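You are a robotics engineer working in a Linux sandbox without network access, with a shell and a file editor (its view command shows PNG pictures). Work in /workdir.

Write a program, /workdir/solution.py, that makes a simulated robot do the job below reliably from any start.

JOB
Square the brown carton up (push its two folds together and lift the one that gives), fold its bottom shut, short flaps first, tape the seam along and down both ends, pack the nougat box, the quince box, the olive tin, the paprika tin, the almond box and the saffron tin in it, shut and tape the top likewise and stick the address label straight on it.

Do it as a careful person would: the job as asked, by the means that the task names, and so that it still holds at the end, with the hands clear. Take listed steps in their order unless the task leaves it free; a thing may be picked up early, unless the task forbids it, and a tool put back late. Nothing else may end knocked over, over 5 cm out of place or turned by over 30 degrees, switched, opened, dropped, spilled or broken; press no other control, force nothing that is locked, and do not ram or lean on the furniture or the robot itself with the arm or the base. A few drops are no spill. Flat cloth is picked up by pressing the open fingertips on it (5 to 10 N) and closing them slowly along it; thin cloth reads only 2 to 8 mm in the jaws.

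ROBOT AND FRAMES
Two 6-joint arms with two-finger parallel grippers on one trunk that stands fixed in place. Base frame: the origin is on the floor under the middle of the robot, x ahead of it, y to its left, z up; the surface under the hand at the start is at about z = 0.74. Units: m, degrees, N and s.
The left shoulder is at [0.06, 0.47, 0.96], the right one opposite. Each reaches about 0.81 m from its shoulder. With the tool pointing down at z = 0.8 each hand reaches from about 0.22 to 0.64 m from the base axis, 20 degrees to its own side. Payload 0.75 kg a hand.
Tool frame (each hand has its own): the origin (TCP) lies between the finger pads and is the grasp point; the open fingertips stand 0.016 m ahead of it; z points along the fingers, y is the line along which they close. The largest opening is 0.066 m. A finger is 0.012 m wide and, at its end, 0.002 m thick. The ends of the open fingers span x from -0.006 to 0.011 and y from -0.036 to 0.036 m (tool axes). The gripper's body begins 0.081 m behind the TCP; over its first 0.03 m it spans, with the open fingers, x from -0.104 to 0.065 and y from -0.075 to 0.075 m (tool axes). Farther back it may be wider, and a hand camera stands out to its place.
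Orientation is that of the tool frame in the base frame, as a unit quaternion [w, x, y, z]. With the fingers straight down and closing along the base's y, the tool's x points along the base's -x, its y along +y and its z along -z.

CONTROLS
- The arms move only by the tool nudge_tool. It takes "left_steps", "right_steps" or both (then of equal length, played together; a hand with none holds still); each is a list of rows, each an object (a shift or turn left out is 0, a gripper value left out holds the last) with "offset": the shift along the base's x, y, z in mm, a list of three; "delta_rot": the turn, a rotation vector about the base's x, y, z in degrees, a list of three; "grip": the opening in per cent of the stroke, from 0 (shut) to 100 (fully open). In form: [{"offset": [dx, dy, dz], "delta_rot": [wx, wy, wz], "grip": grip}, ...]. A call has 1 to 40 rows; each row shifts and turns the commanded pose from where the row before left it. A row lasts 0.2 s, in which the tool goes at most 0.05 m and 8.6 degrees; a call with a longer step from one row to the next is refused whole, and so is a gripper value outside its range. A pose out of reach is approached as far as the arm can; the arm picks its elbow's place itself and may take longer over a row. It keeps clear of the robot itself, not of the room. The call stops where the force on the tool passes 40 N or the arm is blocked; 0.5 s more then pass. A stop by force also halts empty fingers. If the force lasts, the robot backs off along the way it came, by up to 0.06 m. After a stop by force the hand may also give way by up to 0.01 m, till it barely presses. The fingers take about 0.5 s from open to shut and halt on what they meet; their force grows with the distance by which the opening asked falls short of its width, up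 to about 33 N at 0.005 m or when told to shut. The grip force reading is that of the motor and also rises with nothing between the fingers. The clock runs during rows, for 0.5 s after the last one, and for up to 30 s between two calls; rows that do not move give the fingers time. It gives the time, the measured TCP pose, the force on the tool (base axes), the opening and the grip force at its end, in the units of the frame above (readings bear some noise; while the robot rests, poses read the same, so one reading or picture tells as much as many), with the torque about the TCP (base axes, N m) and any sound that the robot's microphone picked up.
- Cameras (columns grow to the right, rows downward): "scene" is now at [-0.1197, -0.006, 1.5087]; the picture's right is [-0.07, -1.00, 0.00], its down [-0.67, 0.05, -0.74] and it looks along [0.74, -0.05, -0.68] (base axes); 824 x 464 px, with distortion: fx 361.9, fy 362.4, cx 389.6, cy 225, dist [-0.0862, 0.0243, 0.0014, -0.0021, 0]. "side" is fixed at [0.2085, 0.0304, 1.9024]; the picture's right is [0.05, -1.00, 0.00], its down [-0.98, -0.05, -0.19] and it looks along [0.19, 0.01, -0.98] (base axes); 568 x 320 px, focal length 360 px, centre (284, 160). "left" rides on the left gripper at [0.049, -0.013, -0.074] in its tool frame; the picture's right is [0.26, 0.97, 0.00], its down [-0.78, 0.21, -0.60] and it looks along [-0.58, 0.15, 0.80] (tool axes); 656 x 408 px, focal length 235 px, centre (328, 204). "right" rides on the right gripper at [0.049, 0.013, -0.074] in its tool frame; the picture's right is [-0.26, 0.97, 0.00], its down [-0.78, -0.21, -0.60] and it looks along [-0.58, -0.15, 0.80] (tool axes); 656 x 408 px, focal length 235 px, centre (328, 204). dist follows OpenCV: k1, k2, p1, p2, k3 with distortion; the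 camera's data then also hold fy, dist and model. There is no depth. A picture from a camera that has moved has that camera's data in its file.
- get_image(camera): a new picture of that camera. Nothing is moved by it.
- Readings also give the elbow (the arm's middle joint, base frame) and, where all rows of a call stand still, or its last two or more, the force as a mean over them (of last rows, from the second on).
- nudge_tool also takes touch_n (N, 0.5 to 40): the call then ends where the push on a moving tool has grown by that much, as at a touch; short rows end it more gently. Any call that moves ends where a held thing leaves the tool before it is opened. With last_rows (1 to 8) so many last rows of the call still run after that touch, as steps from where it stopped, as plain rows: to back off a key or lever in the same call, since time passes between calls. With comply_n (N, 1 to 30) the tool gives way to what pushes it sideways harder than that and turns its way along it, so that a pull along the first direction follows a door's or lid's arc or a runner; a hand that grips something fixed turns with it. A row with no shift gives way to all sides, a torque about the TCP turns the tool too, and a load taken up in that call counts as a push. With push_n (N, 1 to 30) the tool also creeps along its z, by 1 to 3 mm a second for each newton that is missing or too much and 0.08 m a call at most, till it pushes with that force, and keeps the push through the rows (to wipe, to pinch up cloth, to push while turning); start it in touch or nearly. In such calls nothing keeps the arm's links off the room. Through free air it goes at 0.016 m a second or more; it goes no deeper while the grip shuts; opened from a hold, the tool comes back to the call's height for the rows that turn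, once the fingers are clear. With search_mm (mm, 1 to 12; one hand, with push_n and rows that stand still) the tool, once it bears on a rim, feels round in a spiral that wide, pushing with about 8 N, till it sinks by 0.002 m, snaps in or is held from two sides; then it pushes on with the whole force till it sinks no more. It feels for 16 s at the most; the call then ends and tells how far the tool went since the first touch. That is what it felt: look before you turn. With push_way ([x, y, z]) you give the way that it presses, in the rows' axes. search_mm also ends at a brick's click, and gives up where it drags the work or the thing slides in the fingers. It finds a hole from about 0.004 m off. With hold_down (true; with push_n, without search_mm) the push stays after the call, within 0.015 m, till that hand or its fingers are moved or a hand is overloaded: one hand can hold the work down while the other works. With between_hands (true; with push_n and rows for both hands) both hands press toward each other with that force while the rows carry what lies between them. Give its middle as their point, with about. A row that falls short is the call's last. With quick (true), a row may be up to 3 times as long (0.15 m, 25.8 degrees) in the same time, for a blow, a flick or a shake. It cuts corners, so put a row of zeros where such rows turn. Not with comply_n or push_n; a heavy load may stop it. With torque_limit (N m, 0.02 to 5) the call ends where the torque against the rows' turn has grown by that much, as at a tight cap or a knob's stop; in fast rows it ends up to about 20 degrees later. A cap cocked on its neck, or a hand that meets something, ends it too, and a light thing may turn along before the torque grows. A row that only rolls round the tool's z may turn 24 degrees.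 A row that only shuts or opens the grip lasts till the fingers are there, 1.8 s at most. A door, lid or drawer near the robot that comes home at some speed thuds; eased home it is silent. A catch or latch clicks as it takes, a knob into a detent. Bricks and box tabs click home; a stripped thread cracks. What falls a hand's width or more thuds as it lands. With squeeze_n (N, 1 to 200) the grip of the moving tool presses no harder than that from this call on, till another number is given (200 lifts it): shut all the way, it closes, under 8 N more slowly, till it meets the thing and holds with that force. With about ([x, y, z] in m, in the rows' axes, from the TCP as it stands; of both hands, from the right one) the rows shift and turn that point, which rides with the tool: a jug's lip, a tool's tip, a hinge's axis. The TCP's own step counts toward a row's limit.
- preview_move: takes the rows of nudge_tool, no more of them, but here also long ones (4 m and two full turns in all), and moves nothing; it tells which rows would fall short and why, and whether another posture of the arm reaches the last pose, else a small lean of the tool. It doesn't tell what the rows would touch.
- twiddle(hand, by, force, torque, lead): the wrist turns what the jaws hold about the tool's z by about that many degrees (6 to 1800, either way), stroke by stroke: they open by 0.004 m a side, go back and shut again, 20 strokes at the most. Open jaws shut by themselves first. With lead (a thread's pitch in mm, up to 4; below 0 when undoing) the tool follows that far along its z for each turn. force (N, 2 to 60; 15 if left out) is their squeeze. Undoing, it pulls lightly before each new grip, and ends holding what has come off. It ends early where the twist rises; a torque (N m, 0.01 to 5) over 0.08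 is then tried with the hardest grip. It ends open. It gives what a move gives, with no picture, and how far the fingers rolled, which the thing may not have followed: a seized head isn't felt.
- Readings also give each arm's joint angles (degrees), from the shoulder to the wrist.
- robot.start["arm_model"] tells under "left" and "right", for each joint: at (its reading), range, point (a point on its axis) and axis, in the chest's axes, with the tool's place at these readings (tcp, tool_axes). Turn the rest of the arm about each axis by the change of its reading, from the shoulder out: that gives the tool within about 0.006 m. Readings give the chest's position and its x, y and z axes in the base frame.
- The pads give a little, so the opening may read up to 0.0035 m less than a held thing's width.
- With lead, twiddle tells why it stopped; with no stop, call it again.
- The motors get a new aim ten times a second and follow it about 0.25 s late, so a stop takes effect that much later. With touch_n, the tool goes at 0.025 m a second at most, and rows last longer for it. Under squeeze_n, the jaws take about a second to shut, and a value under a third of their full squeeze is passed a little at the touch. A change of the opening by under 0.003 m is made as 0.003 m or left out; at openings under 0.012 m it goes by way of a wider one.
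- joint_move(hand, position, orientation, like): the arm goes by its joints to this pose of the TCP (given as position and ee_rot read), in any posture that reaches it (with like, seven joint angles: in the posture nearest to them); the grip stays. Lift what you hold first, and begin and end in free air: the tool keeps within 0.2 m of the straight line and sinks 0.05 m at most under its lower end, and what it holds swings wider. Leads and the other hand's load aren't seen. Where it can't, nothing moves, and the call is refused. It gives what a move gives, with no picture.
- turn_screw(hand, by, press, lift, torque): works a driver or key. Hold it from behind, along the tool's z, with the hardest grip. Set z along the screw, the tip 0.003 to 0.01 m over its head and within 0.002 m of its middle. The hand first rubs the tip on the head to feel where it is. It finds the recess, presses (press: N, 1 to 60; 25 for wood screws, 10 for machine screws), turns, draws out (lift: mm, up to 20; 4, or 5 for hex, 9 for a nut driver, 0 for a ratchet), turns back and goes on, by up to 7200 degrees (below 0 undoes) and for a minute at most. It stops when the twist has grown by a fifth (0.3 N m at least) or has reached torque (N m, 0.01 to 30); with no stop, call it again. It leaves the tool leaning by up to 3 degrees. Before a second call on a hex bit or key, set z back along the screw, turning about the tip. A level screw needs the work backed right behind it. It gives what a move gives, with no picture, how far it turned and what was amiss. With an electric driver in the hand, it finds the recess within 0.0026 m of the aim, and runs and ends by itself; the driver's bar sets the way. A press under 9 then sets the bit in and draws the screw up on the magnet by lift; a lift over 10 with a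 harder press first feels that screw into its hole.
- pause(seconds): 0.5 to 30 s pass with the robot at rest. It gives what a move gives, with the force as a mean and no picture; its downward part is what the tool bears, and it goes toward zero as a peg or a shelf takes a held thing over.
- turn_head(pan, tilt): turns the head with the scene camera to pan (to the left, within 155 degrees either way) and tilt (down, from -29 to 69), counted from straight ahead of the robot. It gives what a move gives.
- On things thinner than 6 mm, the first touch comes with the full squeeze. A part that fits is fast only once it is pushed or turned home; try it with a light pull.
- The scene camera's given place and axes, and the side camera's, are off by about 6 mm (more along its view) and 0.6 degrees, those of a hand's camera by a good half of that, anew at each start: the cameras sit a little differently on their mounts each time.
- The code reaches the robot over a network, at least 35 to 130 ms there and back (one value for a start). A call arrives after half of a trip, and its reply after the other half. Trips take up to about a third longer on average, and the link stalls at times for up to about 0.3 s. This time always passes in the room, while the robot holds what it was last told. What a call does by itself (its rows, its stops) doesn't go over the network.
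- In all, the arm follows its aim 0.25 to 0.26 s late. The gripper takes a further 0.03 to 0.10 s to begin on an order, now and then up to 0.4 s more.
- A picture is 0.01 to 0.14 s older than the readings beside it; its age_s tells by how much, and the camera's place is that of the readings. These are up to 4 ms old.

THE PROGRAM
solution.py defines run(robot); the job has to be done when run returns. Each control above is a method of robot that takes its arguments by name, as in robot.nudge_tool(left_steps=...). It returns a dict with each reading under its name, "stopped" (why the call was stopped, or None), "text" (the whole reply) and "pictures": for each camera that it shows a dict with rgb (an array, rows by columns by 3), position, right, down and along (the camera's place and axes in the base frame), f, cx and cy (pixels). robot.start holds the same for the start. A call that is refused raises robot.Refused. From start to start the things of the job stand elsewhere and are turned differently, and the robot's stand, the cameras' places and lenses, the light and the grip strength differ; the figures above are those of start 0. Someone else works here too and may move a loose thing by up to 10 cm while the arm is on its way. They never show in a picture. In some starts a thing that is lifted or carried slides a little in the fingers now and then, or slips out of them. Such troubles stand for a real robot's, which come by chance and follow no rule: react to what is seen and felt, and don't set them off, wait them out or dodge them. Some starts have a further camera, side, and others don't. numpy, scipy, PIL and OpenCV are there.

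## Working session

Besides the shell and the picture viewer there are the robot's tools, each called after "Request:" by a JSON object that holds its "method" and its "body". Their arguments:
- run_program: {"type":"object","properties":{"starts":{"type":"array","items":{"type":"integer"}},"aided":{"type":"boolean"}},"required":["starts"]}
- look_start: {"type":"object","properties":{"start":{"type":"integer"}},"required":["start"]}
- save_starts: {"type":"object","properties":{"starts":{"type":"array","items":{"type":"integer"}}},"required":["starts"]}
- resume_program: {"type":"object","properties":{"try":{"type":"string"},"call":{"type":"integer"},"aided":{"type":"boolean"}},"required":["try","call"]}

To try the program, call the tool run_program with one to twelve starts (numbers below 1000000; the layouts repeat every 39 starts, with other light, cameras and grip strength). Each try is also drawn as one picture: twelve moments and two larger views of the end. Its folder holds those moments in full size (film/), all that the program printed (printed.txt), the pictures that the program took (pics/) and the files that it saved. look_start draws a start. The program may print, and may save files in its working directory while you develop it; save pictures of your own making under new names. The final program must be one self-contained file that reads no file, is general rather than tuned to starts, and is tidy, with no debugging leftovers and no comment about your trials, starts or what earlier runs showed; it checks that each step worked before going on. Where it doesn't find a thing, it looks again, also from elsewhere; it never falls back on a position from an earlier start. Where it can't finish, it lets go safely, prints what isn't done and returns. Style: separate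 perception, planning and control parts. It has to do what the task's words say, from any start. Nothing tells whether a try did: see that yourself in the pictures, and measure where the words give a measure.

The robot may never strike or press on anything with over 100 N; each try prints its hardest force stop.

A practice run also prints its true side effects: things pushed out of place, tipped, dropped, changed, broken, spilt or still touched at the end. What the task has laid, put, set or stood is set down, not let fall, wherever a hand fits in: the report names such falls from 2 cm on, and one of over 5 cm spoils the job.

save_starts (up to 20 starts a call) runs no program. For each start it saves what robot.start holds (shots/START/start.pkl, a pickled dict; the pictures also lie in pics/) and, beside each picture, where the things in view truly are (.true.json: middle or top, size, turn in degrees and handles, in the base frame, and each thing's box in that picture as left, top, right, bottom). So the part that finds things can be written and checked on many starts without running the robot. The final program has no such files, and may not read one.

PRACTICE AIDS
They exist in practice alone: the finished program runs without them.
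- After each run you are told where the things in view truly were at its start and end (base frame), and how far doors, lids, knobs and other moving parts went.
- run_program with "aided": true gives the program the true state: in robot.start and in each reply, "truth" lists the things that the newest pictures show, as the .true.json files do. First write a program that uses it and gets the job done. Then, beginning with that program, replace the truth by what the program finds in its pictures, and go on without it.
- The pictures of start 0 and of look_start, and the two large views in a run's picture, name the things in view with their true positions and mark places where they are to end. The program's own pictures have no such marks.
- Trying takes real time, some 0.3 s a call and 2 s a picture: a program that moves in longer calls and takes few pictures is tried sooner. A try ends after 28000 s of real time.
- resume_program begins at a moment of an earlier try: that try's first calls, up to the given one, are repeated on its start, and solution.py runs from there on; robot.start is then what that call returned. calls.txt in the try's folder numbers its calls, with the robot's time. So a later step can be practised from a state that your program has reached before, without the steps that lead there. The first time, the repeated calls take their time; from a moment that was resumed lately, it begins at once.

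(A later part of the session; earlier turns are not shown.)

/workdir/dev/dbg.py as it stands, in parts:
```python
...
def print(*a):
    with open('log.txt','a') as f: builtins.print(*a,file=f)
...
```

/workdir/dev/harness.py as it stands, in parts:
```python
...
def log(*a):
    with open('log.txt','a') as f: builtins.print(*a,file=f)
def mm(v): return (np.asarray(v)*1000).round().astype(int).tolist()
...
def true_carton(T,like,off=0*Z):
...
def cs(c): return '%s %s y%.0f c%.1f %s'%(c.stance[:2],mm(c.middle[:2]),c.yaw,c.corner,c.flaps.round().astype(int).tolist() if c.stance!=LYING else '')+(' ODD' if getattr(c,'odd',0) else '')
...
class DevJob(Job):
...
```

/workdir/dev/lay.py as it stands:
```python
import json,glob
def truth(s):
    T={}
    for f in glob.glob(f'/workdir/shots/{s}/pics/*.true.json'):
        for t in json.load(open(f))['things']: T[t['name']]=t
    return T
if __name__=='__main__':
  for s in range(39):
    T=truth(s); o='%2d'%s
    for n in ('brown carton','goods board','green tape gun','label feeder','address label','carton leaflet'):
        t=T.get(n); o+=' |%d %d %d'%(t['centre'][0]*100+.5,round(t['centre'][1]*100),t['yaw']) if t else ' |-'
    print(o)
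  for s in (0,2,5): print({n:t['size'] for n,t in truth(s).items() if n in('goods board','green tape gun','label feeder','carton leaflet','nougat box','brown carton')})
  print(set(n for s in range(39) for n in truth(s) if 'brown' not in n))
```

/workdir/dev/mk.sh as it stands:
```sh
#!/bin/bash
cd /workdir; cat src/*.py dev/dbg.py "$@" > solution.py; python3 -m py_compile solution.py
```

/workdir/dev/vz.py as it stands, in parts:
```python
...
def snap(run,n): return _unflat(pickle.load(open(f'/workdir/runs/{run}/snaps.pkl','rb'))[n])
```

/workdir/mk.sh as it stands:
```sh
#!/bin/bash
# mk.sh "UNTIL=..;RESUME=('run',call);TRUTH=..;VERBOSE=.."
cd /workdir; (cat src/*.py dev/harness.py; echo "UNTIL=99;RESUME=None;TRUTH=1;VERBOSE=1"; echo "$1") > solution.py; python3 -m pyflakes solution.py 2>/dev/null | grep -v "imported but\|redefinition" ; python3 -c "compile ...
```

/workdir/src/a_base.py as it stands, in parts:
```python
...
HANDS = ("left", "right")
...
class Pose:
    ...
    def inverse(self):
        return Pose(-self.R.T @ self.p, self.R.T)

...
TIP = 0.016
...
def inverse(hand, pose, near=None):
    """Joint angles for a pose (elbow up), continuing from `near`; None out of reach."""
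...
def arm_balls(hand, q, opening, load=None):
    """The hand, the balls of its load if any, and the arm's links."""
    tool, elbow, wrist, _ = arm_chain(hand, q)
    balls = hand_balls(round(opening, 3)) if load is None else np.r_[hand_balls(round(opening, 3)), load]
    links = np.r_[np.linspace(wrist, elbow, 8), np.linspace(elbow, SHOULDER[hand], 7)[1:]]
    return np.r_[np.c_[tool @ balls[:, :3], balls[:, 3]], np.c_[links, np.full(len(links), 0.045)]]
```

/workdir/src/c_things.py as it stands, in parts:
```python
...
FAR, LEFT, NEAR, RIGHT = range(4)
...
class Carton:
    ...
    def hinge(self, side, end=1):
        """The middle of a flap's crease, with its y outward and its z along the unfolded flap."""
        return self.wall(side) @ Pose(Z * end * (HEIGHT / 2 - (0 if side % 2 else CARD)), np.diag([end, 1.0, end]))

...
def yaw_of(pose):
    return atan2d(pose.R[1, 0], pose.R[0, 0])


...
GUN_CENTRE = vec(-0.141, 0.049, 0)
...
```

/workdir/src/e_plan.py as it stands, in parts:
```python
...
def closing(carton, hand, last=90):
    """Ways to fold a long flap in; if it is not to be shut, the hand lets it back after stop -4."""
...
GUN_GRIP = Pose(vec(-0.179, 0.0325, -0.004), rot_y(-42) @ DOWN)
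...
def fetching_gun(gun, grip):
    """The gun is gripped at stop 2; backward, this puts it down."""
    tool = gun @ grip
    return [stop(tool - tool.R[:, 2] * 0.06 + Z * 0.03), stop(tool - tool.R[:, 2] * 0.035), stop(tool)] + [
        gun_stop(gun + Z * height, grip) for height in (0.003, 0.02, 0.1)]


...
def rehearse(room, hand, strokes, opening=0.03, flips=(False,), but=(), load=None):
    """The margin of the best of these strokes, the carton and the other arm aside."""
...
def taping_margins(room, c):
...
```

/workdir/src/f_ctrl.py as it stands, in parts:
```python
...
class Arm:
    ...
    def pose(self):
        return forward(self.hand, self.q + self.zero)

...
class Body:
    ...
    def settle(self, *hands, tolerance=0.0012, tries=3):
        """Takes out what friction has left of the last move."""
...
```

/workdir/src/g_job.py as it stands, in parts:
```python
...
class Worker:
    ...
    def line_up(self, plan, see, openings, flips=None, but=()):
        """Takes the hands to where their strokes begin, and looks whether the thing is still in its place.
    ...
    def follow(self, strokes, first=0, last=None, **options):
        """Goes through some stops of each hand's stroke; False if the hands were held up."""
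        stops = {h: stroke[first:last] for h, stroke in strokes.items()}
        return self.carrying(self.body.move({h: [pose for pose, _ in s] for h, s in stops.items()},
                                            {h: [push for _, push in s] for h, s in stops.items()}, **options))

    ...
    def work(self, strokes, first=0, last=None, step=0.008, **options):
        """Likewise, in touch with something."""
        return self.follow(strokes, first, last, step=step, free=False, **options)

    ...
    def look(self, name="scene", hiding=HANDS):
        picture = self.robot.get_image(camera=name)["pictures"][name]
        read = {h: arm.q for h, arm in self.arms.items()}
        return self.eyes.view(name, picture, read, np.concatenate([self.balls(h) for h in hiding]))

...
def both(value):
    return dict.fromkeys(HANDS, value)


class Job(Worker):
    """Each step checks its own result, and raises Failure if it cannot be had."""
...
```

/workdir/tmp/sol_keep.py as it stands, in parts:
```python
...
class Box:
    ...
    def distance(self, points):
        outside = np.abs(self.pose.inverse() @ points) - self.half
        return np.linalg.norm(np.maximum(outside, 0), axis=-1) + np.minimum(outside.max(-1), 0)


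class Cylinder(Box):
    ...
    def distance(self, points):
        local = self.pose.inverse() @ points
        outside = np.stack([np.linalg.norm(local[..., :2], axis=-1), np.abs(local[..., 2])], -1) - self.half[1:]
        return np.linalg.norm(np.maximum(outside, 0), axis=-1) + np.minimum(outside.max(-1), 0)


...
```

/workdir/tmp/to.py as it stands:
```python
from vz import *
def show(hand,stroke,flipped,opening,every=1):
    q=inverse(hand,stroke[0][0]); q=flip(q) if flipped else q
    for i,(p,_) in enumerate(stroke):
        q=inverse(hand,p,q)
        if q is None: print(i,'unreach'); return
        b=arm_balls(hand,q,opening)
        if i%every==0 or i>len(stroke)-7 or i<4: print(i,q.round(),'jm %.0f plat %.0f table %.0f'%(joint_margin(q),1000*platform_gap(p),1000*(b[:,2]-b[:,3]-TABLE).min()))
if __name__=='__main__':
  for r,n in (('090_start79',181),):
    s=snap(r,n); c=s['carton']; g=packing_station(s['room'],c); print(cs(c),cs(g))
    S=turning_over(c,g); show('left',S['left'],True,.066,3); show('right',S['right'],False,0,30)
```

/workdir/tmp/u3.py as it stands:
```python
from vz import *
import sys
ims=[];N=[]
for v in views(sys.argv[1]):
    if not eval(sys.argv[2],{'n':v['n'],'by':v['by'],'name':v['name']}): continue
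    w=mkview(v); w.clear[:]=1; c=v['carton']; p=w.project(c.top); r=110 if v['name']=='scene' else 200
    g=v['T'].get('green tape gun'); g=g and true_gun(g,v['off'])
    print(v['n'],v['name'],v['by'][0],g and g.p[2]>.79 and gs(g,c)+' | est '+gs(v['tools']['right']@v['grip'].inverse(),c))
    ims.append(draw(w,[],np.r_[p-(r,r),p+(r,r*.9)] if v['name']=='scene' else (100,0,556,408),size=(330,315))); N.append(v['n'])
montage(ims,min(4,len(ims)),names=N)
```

```bash
cd /workdir && export PYTHONPATH=dev:tmp:$PYTHONPATH OMP_NUM_THREADS=1 && cat > dev/extra.py <<'E'
def _f(s,last):
    strokes = s.line_up(lambda: {h: closing(s.carton, h, last) for h in HANDS}, s.see_carton, both(0))
    s.follow(strokes, 1, 3); s.body.settle(*HANDS); Job.work(s,strokes,3,8)
    for i in range(8,15):
        Job.work(s,strokes,i,i+1); s.look(); c=true_carton(s.seen,s.carton,s.off)
        log(i,s.robot.n,c and cs(c),{n[13:18]:t['now'] for n,t in s.seen.items() if 'top flap' in n},*[(mm(s.carton.hinge(k).inverse()@(s.arms[h].pose@(Z*TIP))),s.arms[h].force.round().tolist()) for h,k in zip(HANDS,(LEFT,RIGHT))])
    s.look('left'); s.look('right')
    raise SystemError
DevJob.fold_long_flaps=_f
DevJob.let_go=lambda s:0
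E
./mk.sh "UNTIL=8;RESUME=[('096_start96',365)];TRUTH=0;VERBOSE=1
$(cat dev/extra.py)"
```

```text
(no output)
```

Request:
{"method": "resume_program", "body": {"try": "096_start96", "call": 365, "aided": true}}

```text
start 96: the program ran to its end; ended at 845 s after 53 calls; force stops 0; side effects: parcel front top is still touched; parcel back top is still touched; picture: runs/100_start96/film.png
truly, at the start (base frame, m): brown carton middle [0.469, -0.026, 0.742], turned -111.0 degrees; nougat box middle [0.538, 0.22, 0.762], turned 164.0 degrees; brown carton inside top [0.43, -0.011, 0.813], turned -111.0 degrees; quince box middle [0.61, 0.282, 0.767], turned 164.0 degrees; olive tin middle [0.51, 0.311, 0.765], turned 164.0 degrees; paprika tin middle [0.641, 0.356, 0.77], turned 164.0 degrees; almond box middle [0.532, 0.388, 0.768], turned 164.0 degrees; saffron tin middle [0.604, 0.434, 0.762], turned 164.0 degrees; address label middle [0.479, -0.486, 0.815], turned -103.0 degrees; brown carton back bottom flap middle [0.34, -0.126, 0.751], turned to 0.0 degrees (shut 90.0, open 0.0); brown carton back wall middle [0.419, -0.156, 0.751], turned to 178.0 degrees (shut 90.0, open 0.0); brown carton front bottom flap middle [0.391, 0.004, 0.742], turned to 0.0 degrees (shut 90.0, open 0.0); brown carton left bottom flap middle [0.407, 0.036, 0.748], turned to 0.0 degrees (shut 90.0, open 0.0); brown carton left wall middle [0.482, 0.007, 0.748], turned to 2.0 degrees (shut 90.0, open 0.0); brown carton back top flap middle [0.497, -0.186, 0.751], turned to 0.0 degrees (shut 90.0, open 0.0); brown carton front top flap middle [0.547, -0.056, 0.742], turned to 0.0 degrees (shut 90.0, open 0.0)
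truly, at the end (base frame, m): brown carton middle [0.335, 0.001, 0.79], turned 40.0 degrees; nougat box middle [0.43, -0.016, 0.759], turned 130.0 degrees; brown carton inside top [0.381, -0.054, 0.748], turned 40.0 degrees; quince box middle [0.401, -0.079, 0.76], turned 130.0 degrees; olive tin middle [0.32, -0.067, 0.762], turned -32.0 degrees; paprika tin middle [0.363, -0.019, 0.763], turned 131.0 degrees; almond box middle [0.401, -0.075, 0.795], turned 130.0 degrees; saffron tin middle [0.36, -0.027, 0.795], turned 129.0 degrees; address label middle [0.479, -0.486, 0.815], turned -103.0 degrees; brown carton front top flap middle [0.342, -0.006, 0.872], turned to 15.7 degrees (shut 90.0, open 0.0); brown carton back top flap middle [0.411, -0.08, 0.852], turned to 66.3 degrees (shut 90.0, open 0.0); brown carton right top flap middle [0.439, -0.008, 0.835], turned to 89.0 degrees (shut 90.0, open 0.0); brown carton left top flap middle [0.328, -0.097, 0.836], turned to 86.9 degrees (shut 90.0, open 0.0); brown carton back wall middle [0.432, -0.105, 0.79], turned to 92.5 degrees (shut 90.0, open 0.0); brown carton front bottom flap middle [0.358, -0.026, 0.742], turned to 90.0 degrees (shut 90.0, open 0.0); brown carton back bottom flap middle [0.409, -0.078, 0.742], turned to 90.0 degrees (shut 90.0, open 0.0)
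truly, parts that move: brown carton back bottom flap turns from 90 (shut) to 0 (open) degrees: 0 at the start, -10.3 to 90.4 on the way, 90 at the end; brown carton back wall turns from 90 (shut) to 0 (open) degrees: 178 at the start, 45 to 178 on the way, 92.5 at the end; brown carton front bottom flap turns from 90 (shut) to 0 (open) degrees: 0 at the start, -0.8 to 90.3 on the way, 90 at the end; brown carton left bottom flap turns from 90 (shut) to 0 (open) degrees: 0 at the start, 0 to 141 on the way, 89.7 at the end; brown carton left wall turns from 90 (shut) to 0 (open) degrees: 2 at the start, 2 to 135 on the way, 87.4 at the end; brown carton back top flap turns from 90 (shut) to 0 (open) degrees: 0 at the start, -125.6 to 66.3 on the way, 66.3 at the end; brown carton front top flap turns from 90 (shut) to 0 (open) degrees: 0 at the start, -122.1 to 15.7 on the way, 15.7 at the end; brown carton left top flap turns from 90 (shut) to 0 (open) degrees: 0 at the start, 0 to 140 on the way, 86.9 at the end
```

```bash
cd /workdir && cat runs/100*/log.txt | cut -c1-230 | head -18
```

```text
== folding the top shut call 365 t717
  line_up 368 up [369, -25] y28 c92.6 [0, -71, 0, -73] d [0, 0] 0.1 0.0
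  which 380 up [367, -27] y28 c92.8 [83, -71, 83, -73] d [2, 2] 0.2 0.0
  fold_short_flaps 381 up [367, -27] y28 c92.9 [84, -71, 82, -73] !!VISION up [368, -25] y28 c92.9 [85, -70, 67, -75]
  line_up 384 up [369, -26] y28 c92.6 [88, -71, 68, -73] d [-1, 0] 0.1 -0.3
  which 396 up [364, -27] y28 c92.9 [83, -71, 83, -73] d [2, 2] 0.5 0.0
  fold_short_flaps 397 up [364, -27] y28 c93.0 [84, -70, 82, -73] d [2, 2] 0.4 0.0
  line_up 400 up [366, -26] y28 c92.6 [88, -71, 82, -73] d [-1, 0] 0.3 0.3
8 404 up [365, -28] y29 c92.6 [88, -16, 82, -7] {'back ': -6.6, 'front': -15.6, 'right': 87.6, 'left ': 81.6} ([1, 18, 54], [-2.0, 5.0, -0.0]) ([1, 12, 54], [1.0, -2.0, -2.0])
9 406 up [365, -28] y29 c92.6 [88, -5, 82, 6] {'back ': 5.9, 'front': -5.2, 'right': 87.6, 'left ': 81.6} ([0, 7, 57], [-3.0, 4.0, 0.0]) ([1, -1, 58], [2.0, -1.0, -2.0])
10 408 up [365, -30] y30 c92.6 [88, 3, 82, 20] {'front': 2.7, 'back ': 20.2, 'right': 87.6, 'left ': 81.6} ([0, -3, 55], [-4.0, 7.0, -0.0]) ([2, -14, 60], [3.0, -1.0, -1.0])
11 410 up [368, -40] y33 c92.6 [88, 3, 82, 36] {'front': 3.2, 'back ': 36.1, 'right': 88.2, 'left ': 81.7} ([-1, -14, 51], [-5.0, 8.0, 0.0]) ([2, -22, 55], [-3.0, -7.0, 3.0])
12 412 up [374, -43] y35 c92.5 [88, 4, 82, 39] {'front': 4.1, 'back ': 39.1, 'right': 88.2, 'left ': 82.3} ([0, -19, 37], [-8.0, 14.0, 2.0]) ([-3, -21, 53], [0.0, -12.0, 7.0])
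13 414 up [382, -46] y38 c92.6 [88, 4, 84, 46] {'front': 4.1, 'back ': 45.8, 'right': 88.5, 'left ': 83.6} ([-2, -26, 26], [-11.0, 18.0, 2.0]) ([-9, -19, 48], [2.0, -13.0, 11.0])
14 416 up [385, -49] y40 c92.6 [89, 11, 86, 61] {'front': 10.8, 'back ': 61.2, 'right': 88.9, 'left ': 86.2} ([-4, -33, 22], [-9.0, 14.0, 3.0]) ([-10, -25, 37], [4.0, -7.0, 8.0])
Traceback (most recent call last):
  File "solution.py", line 2850, in run
    job.snap(steps[job.done][0]); steps[job.done][1](); job.done+=1
```

```bash
cd /workdir && export PYTHONPATH=dev:tmp:$PYTHONPATH OMP_NUM_THREADS=1 && sed -n '160,204p' runs/096_start94/calls.txt | awk '{printf "%s %s %s; ",$1,$2,substr($4,1,5)}'; echo; python3 tmp/u3.py 096_start94 "158<n"; python3 - <<'E'
from vz import *
from to import show
s=snap('096_start94',160); c=s['carton']; print(cs(c),mm(s['gun']@GUN_CENTRE),yaw_of(s['gun']),mm(s['label'].pose.p),yaw_of(s['label'].pose),[round(m) for m in taping_margins(s['room'],c)], s['arms']['right'].q)
st=fetching_gun(s['gun'],GUN_GRIP); print([round(rehearse(s['room'],'right',[st],.036,(f,),('gun','table'))) for f in (0,1)])
show('right',st,False,.036)
q=inverse('right',st[2][0]); b=arm_balls('right',q,.036)
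for n,p in s['room'].things.items():
    d=np.min([x.distance(b[:,:3]) for x in p],axis=0)-b[:,3]
    if d.min()<.03: print(n,mm(d.min()),d.argmin(),mm(b[d.argmin()]))
E
sed -n '/^def arm_balls/,/^$/p;/^HAND_BALLS/,/^$/p' src/a_base.py
```

```text
160 365.1 get_i; 161 369.1 nudge; 162 370.3 joint; 163 375.8 nudge; 164 375.9 get_i; 165 377.2 nudge; 166 377.9 nudge; 167 379.3 nudge; 168 380.2 nudge; 169 381.2 nudge; 170 382.3 nudge; 171 383.1 nudge; 172 384.0 nudge; 173 385.3 nudge; 174 387.3 nudge; 175 388.5 joint; 176 391.1 nudge; 177 391.1 get_i; 178 393.8 nudge; 179 395.0 joint; 180 397.3 nudge; 181 397.3 get_i; 182 398.5 nudge; 183 399.2 nudge; 184 400.0 nudge; 185 400.7 nudge; 186 401.8 nudge; 187 402.8 nudge; 188 403.7 nudge; 189 405.5 nudge; 190 409.2 nudge; 191 410.4 joint; 192 415.0 nudge; 193 415.7 nudge; 194 416.5 nudge; 195 417.4 nudge; 196 417.4 get_i; 197 419.0 nudge; 198 419.0 get_i; 199 421.5 nudge; 200 421.5 get_i; 201 423.0 nudge; 202 423.1 get_i; 203 424.5 nudge; 204 424.5 get_i; 
160 scene see_carton None
164 scene see_gun False
177 right look_closely None
181 scene see_gun False
196 scene see_gun_in_hand al -134 sd -14 up 30 p 62 roll 4 yaw 7 | est al -136 sd -1 up 30 p 62 roll 0 yaw 5
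198 scene see_gun_in_hand al -136 sd -4 up 27 p 63 roll -0 yaw 5 | est al -136 sd -2 up 31 p 62 roll 0 yaw 5
200 scene see_gun_in_hand al -158 sd -2 up -40 p 71 roll -3 yaw 9 | est al -147 sd -7 up -36 p 74 roll 0 yaw 10
202 scene see_gun_in_hand al -158 sd -1 up -39 p 72 roll -4 yaw 11 | est al -151 sd -11 up -34 p 73 roll 0 yaw 11
204 scene see_gun_in_hand al -151 sd -2 up -42 p 73 roll -3 yaw 11 | est al -149 sd -7 up -36 p 73 roll -0 yaw 11
on [355, -62] y34 c89.8 [90, 90, 90, 90] [413, -213, 769] 0.762276247949183 [392, -373, 816] -31.41348513409479 [32, 29, 15, 15, 41] [  20.5   24.9   75.7   48.8   89.7 -108.1]
[22, 22]
0 [ 59.  11. 137. -80.  35. 129.] jm 41 plat 89 table 83
1 [ 56.  22. 135. -96.  34. 144.] jm 38 plat 65 table 35
2 [  53.   29.  131. -104.   33.  150.] jm 32 plat 65 table 9
3 [  53.   28.  131. -103.   33.  149.] jm 33 plat 67 table 12
4 [ 53.  24. 132. -99.  32. 144.] jm 38 plat 78 table 29
5 [ 53.  10. 131. -74.  33. 115.] jm 47 plat 133 table 109
table 9 0 [380, -250, 757, 8]
carton -25 19 [308, -176, 839, 27]
gun -17 0 [380, -250, 757, 8]
def arm_balls(hand, q, opening, load=None):
    """The hand, the balls of its load if any, and the arm's links."""
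    tool, elbow, wrist, _ = arm_chain(hand, q)
    balls = hand_balls(round(opening, 3)) if load is None else np.r_[hand_balls(round(opening, 3)), load]
    links = np.r_[np.linspace(wrist, elbow, 8), np.linspace(elbow, SHOULDER[hand], 7)[1:]]
    return np.r_[np.c_[tool @ balls[:, :3], balls[:, 3]], np.c_[links, np.full(len(links), 0.045)]]
```

View /workdir/tmp/a.png

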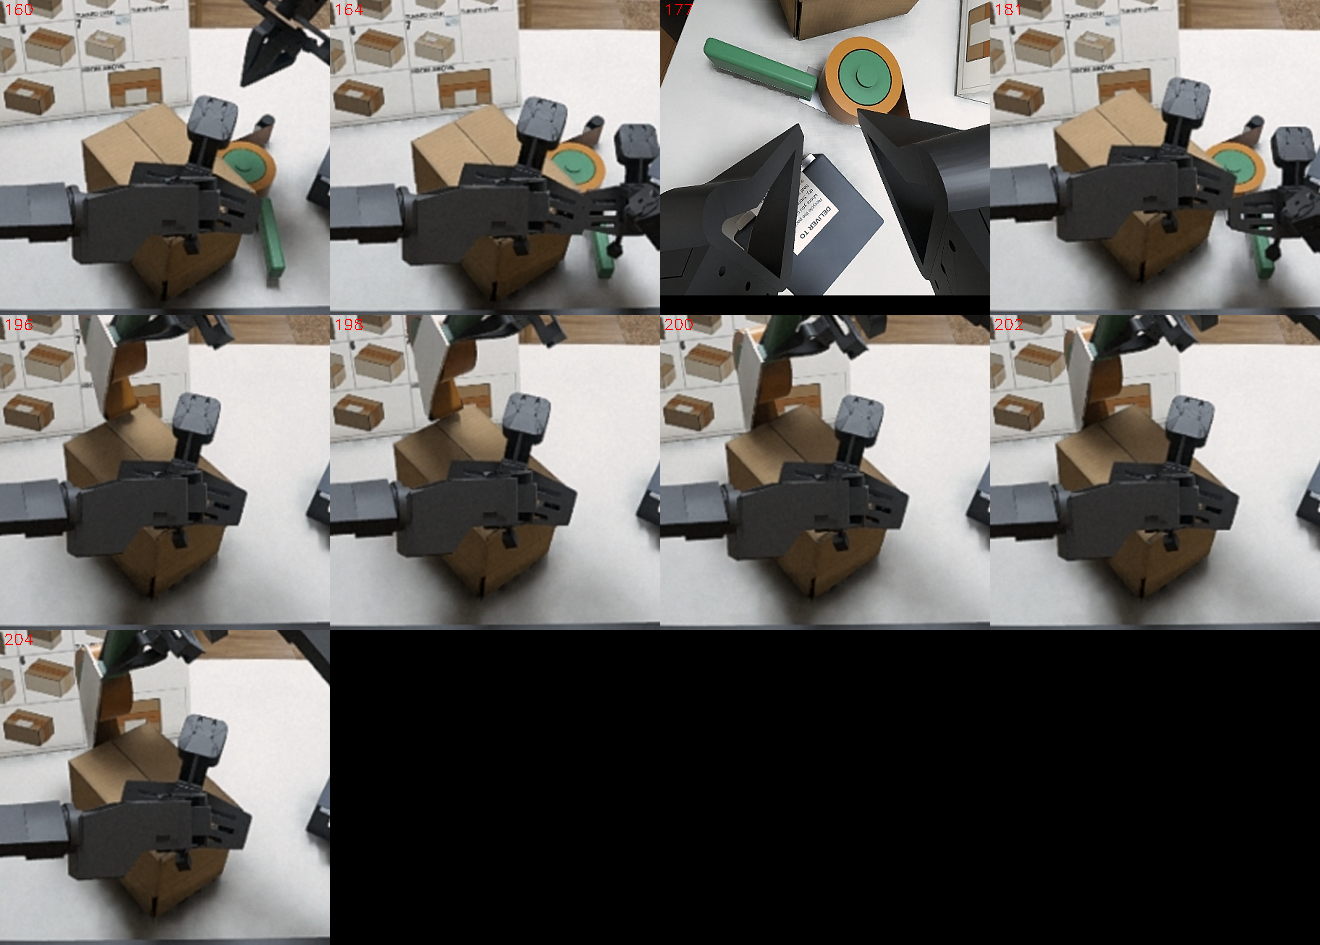

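```bash
cd /workdir && export PYTHONPATH=dev:tmp:$PYTHONPATH OMP_NUM_THREADS=1 && cat tmp/pl.py; grep -n "def rooms" -A22 dev/vz.py; sed -n '/^def hand_balls/,/^def arm_balls/p' src/a_base.py; sed -n '/^def lying_gun/,/^def gun_green/p;/^def whole_gun/,/^$/p' src/c_things.py
```

```text
from vz import *
from multiprocessing import Pool
R=rooms()
def bp(places,cost,margins,enough=12):
    p=best_place0(places,cost,margins,enough); m=np.round(list(margins(p))).astype(int); LAST[:]=[' '.join('%d:%d'%(i,x) for i,x in enumerate(m) if x<6)]; return p
best_place0=best_place; LAST=[]
import vz; vz.best_place=bp
def f(p): return '%d,%d,%d'%tuple((p.numbers[:3]*(100,100,1)).round())
def one(s):
    room,c,g=R[s]; o='%2d %s'%(s,f(c)); t=time.process_time()
    p=squaring_place(room,c); o+=' sq %s [%s]'%('-' if p is c else f(p),LAST[0])
    p=folding_place(room,p.opened()); o+=' st %s [%s]'%(f(p),LAST[0])
    p=taping_station(room,p.facing(33).with_flaps({0:85,2:85})); o+=' bo %s [%s]'%(f(p),LAST[0]); b=p
    p=packing_station(room,p.with_flaps(dict.fromkeys(range(4),0))); o+=' to %s [%s]'%(f(p),LAST[0]); k=p
    cl=min(rehearse(room,h,[w],.06,(h=='left',)) for h,w in clasping(b,p).items())
    p=taping_station(room,p.with_flaps({0:85,2:85,1:7,3:7})); o+=" tt %s [%s]"%(f(p),LAST[0])
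    o+=' cl %d'%cl
    if k.gap(p)>.001: o+=' %d'%min(rehearse(room,h,[w],.06,(h=='left',)) for h,w in clasping(k,p).items())
    return o+' %.0fs'%(time.process_time()-t)
if __name__=='__main__':
    for o in Pool().imap(one,[int(a) for a in sys.argv[1:]] or range(39)): print(o,flush=True)
40:def rooms():
41-    o={}
42-    for s,(th,n,g) in pickle.load(open('/workdir/tmp/rooms.pkl','rb')).items():
43-        r=Room(); r.things|={k:[Box(Pose(p,R),h) if t=='Box' else Cylinder(Pose(p,R),h[0],h[2]) for t,p,R,h in P] for k,P in th.items() if k not in('table','platform')}; o[s]=(r,Carton(*n,LYING),Pose(**g))
44-    return o
45-exec(open('/workdir/dev/harness.py').read().split('class Spy')[0].replace("def log(","def _log("))
46-def views(run):
47-    V=pickle.load(open(f'/workdir/runs/{run}/views.pkl','rb'))
48-    for v in V: v.update(_unflat({k:v[k] for k in('pose','tools','carton','gun','label','goods','grip')}))
49-    return V
50-def mkview(v):
51-    w=View(v['name'],dict(v['pic'],rgb=cv2.imdecode(v['pic']['rgb'],1))); w.pose=v['pose']; w.hide(v['balls']); return w
52-def snap(run,n): return _unflat(pickle.load(open(f'/workdir/runs/{run}/snaps.pkl','rb'))[n])
def hand_balls(opening):
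    """The hand as balls (x, y, z, radius) in the tool's axes."""
    fingers = [(0.0025, side * (opening / 2 + 0.7 * r - 0.004), z, r) for side in (-1, 1)
               for z, r in zip(np.linspace(0.009, -0.066, 8), np.linspace(0.008, 0.023, 8))]
    rail = [(0, y, -0.1, 0.027) for y in (-0.055, -0.025, 0.025, 0.055)]
    cameras = [(-0.078, 0, -0.105, 0.032), (-0.04, 0, -0.12, 0.022), (0.048, 0, -0.095, 0.021)]
    return np.array(fingers + rail + cameras + [(0, 0, -0.135, 0.038), (0, 0, -0.175, 0.036)])


def arm_balls(hand, q, opening, load=None):
def whole_gun(pose):
    return gun_parts(pose) + [Box(pose @ Pose(vec(-0.086, 0.009, 0), np.eye(3)), (0.098, 0.025, 0.029))]

def lying_gun(x):
    """The gun's pose on the table, from the place of its middle."""
    return Pose(vec(x[0], x[1], GUN_HEIGHT), rot_z(x[2])) @ Pose(-GUN_CENTRE, np.eye(3))


def gun_green(view):
```

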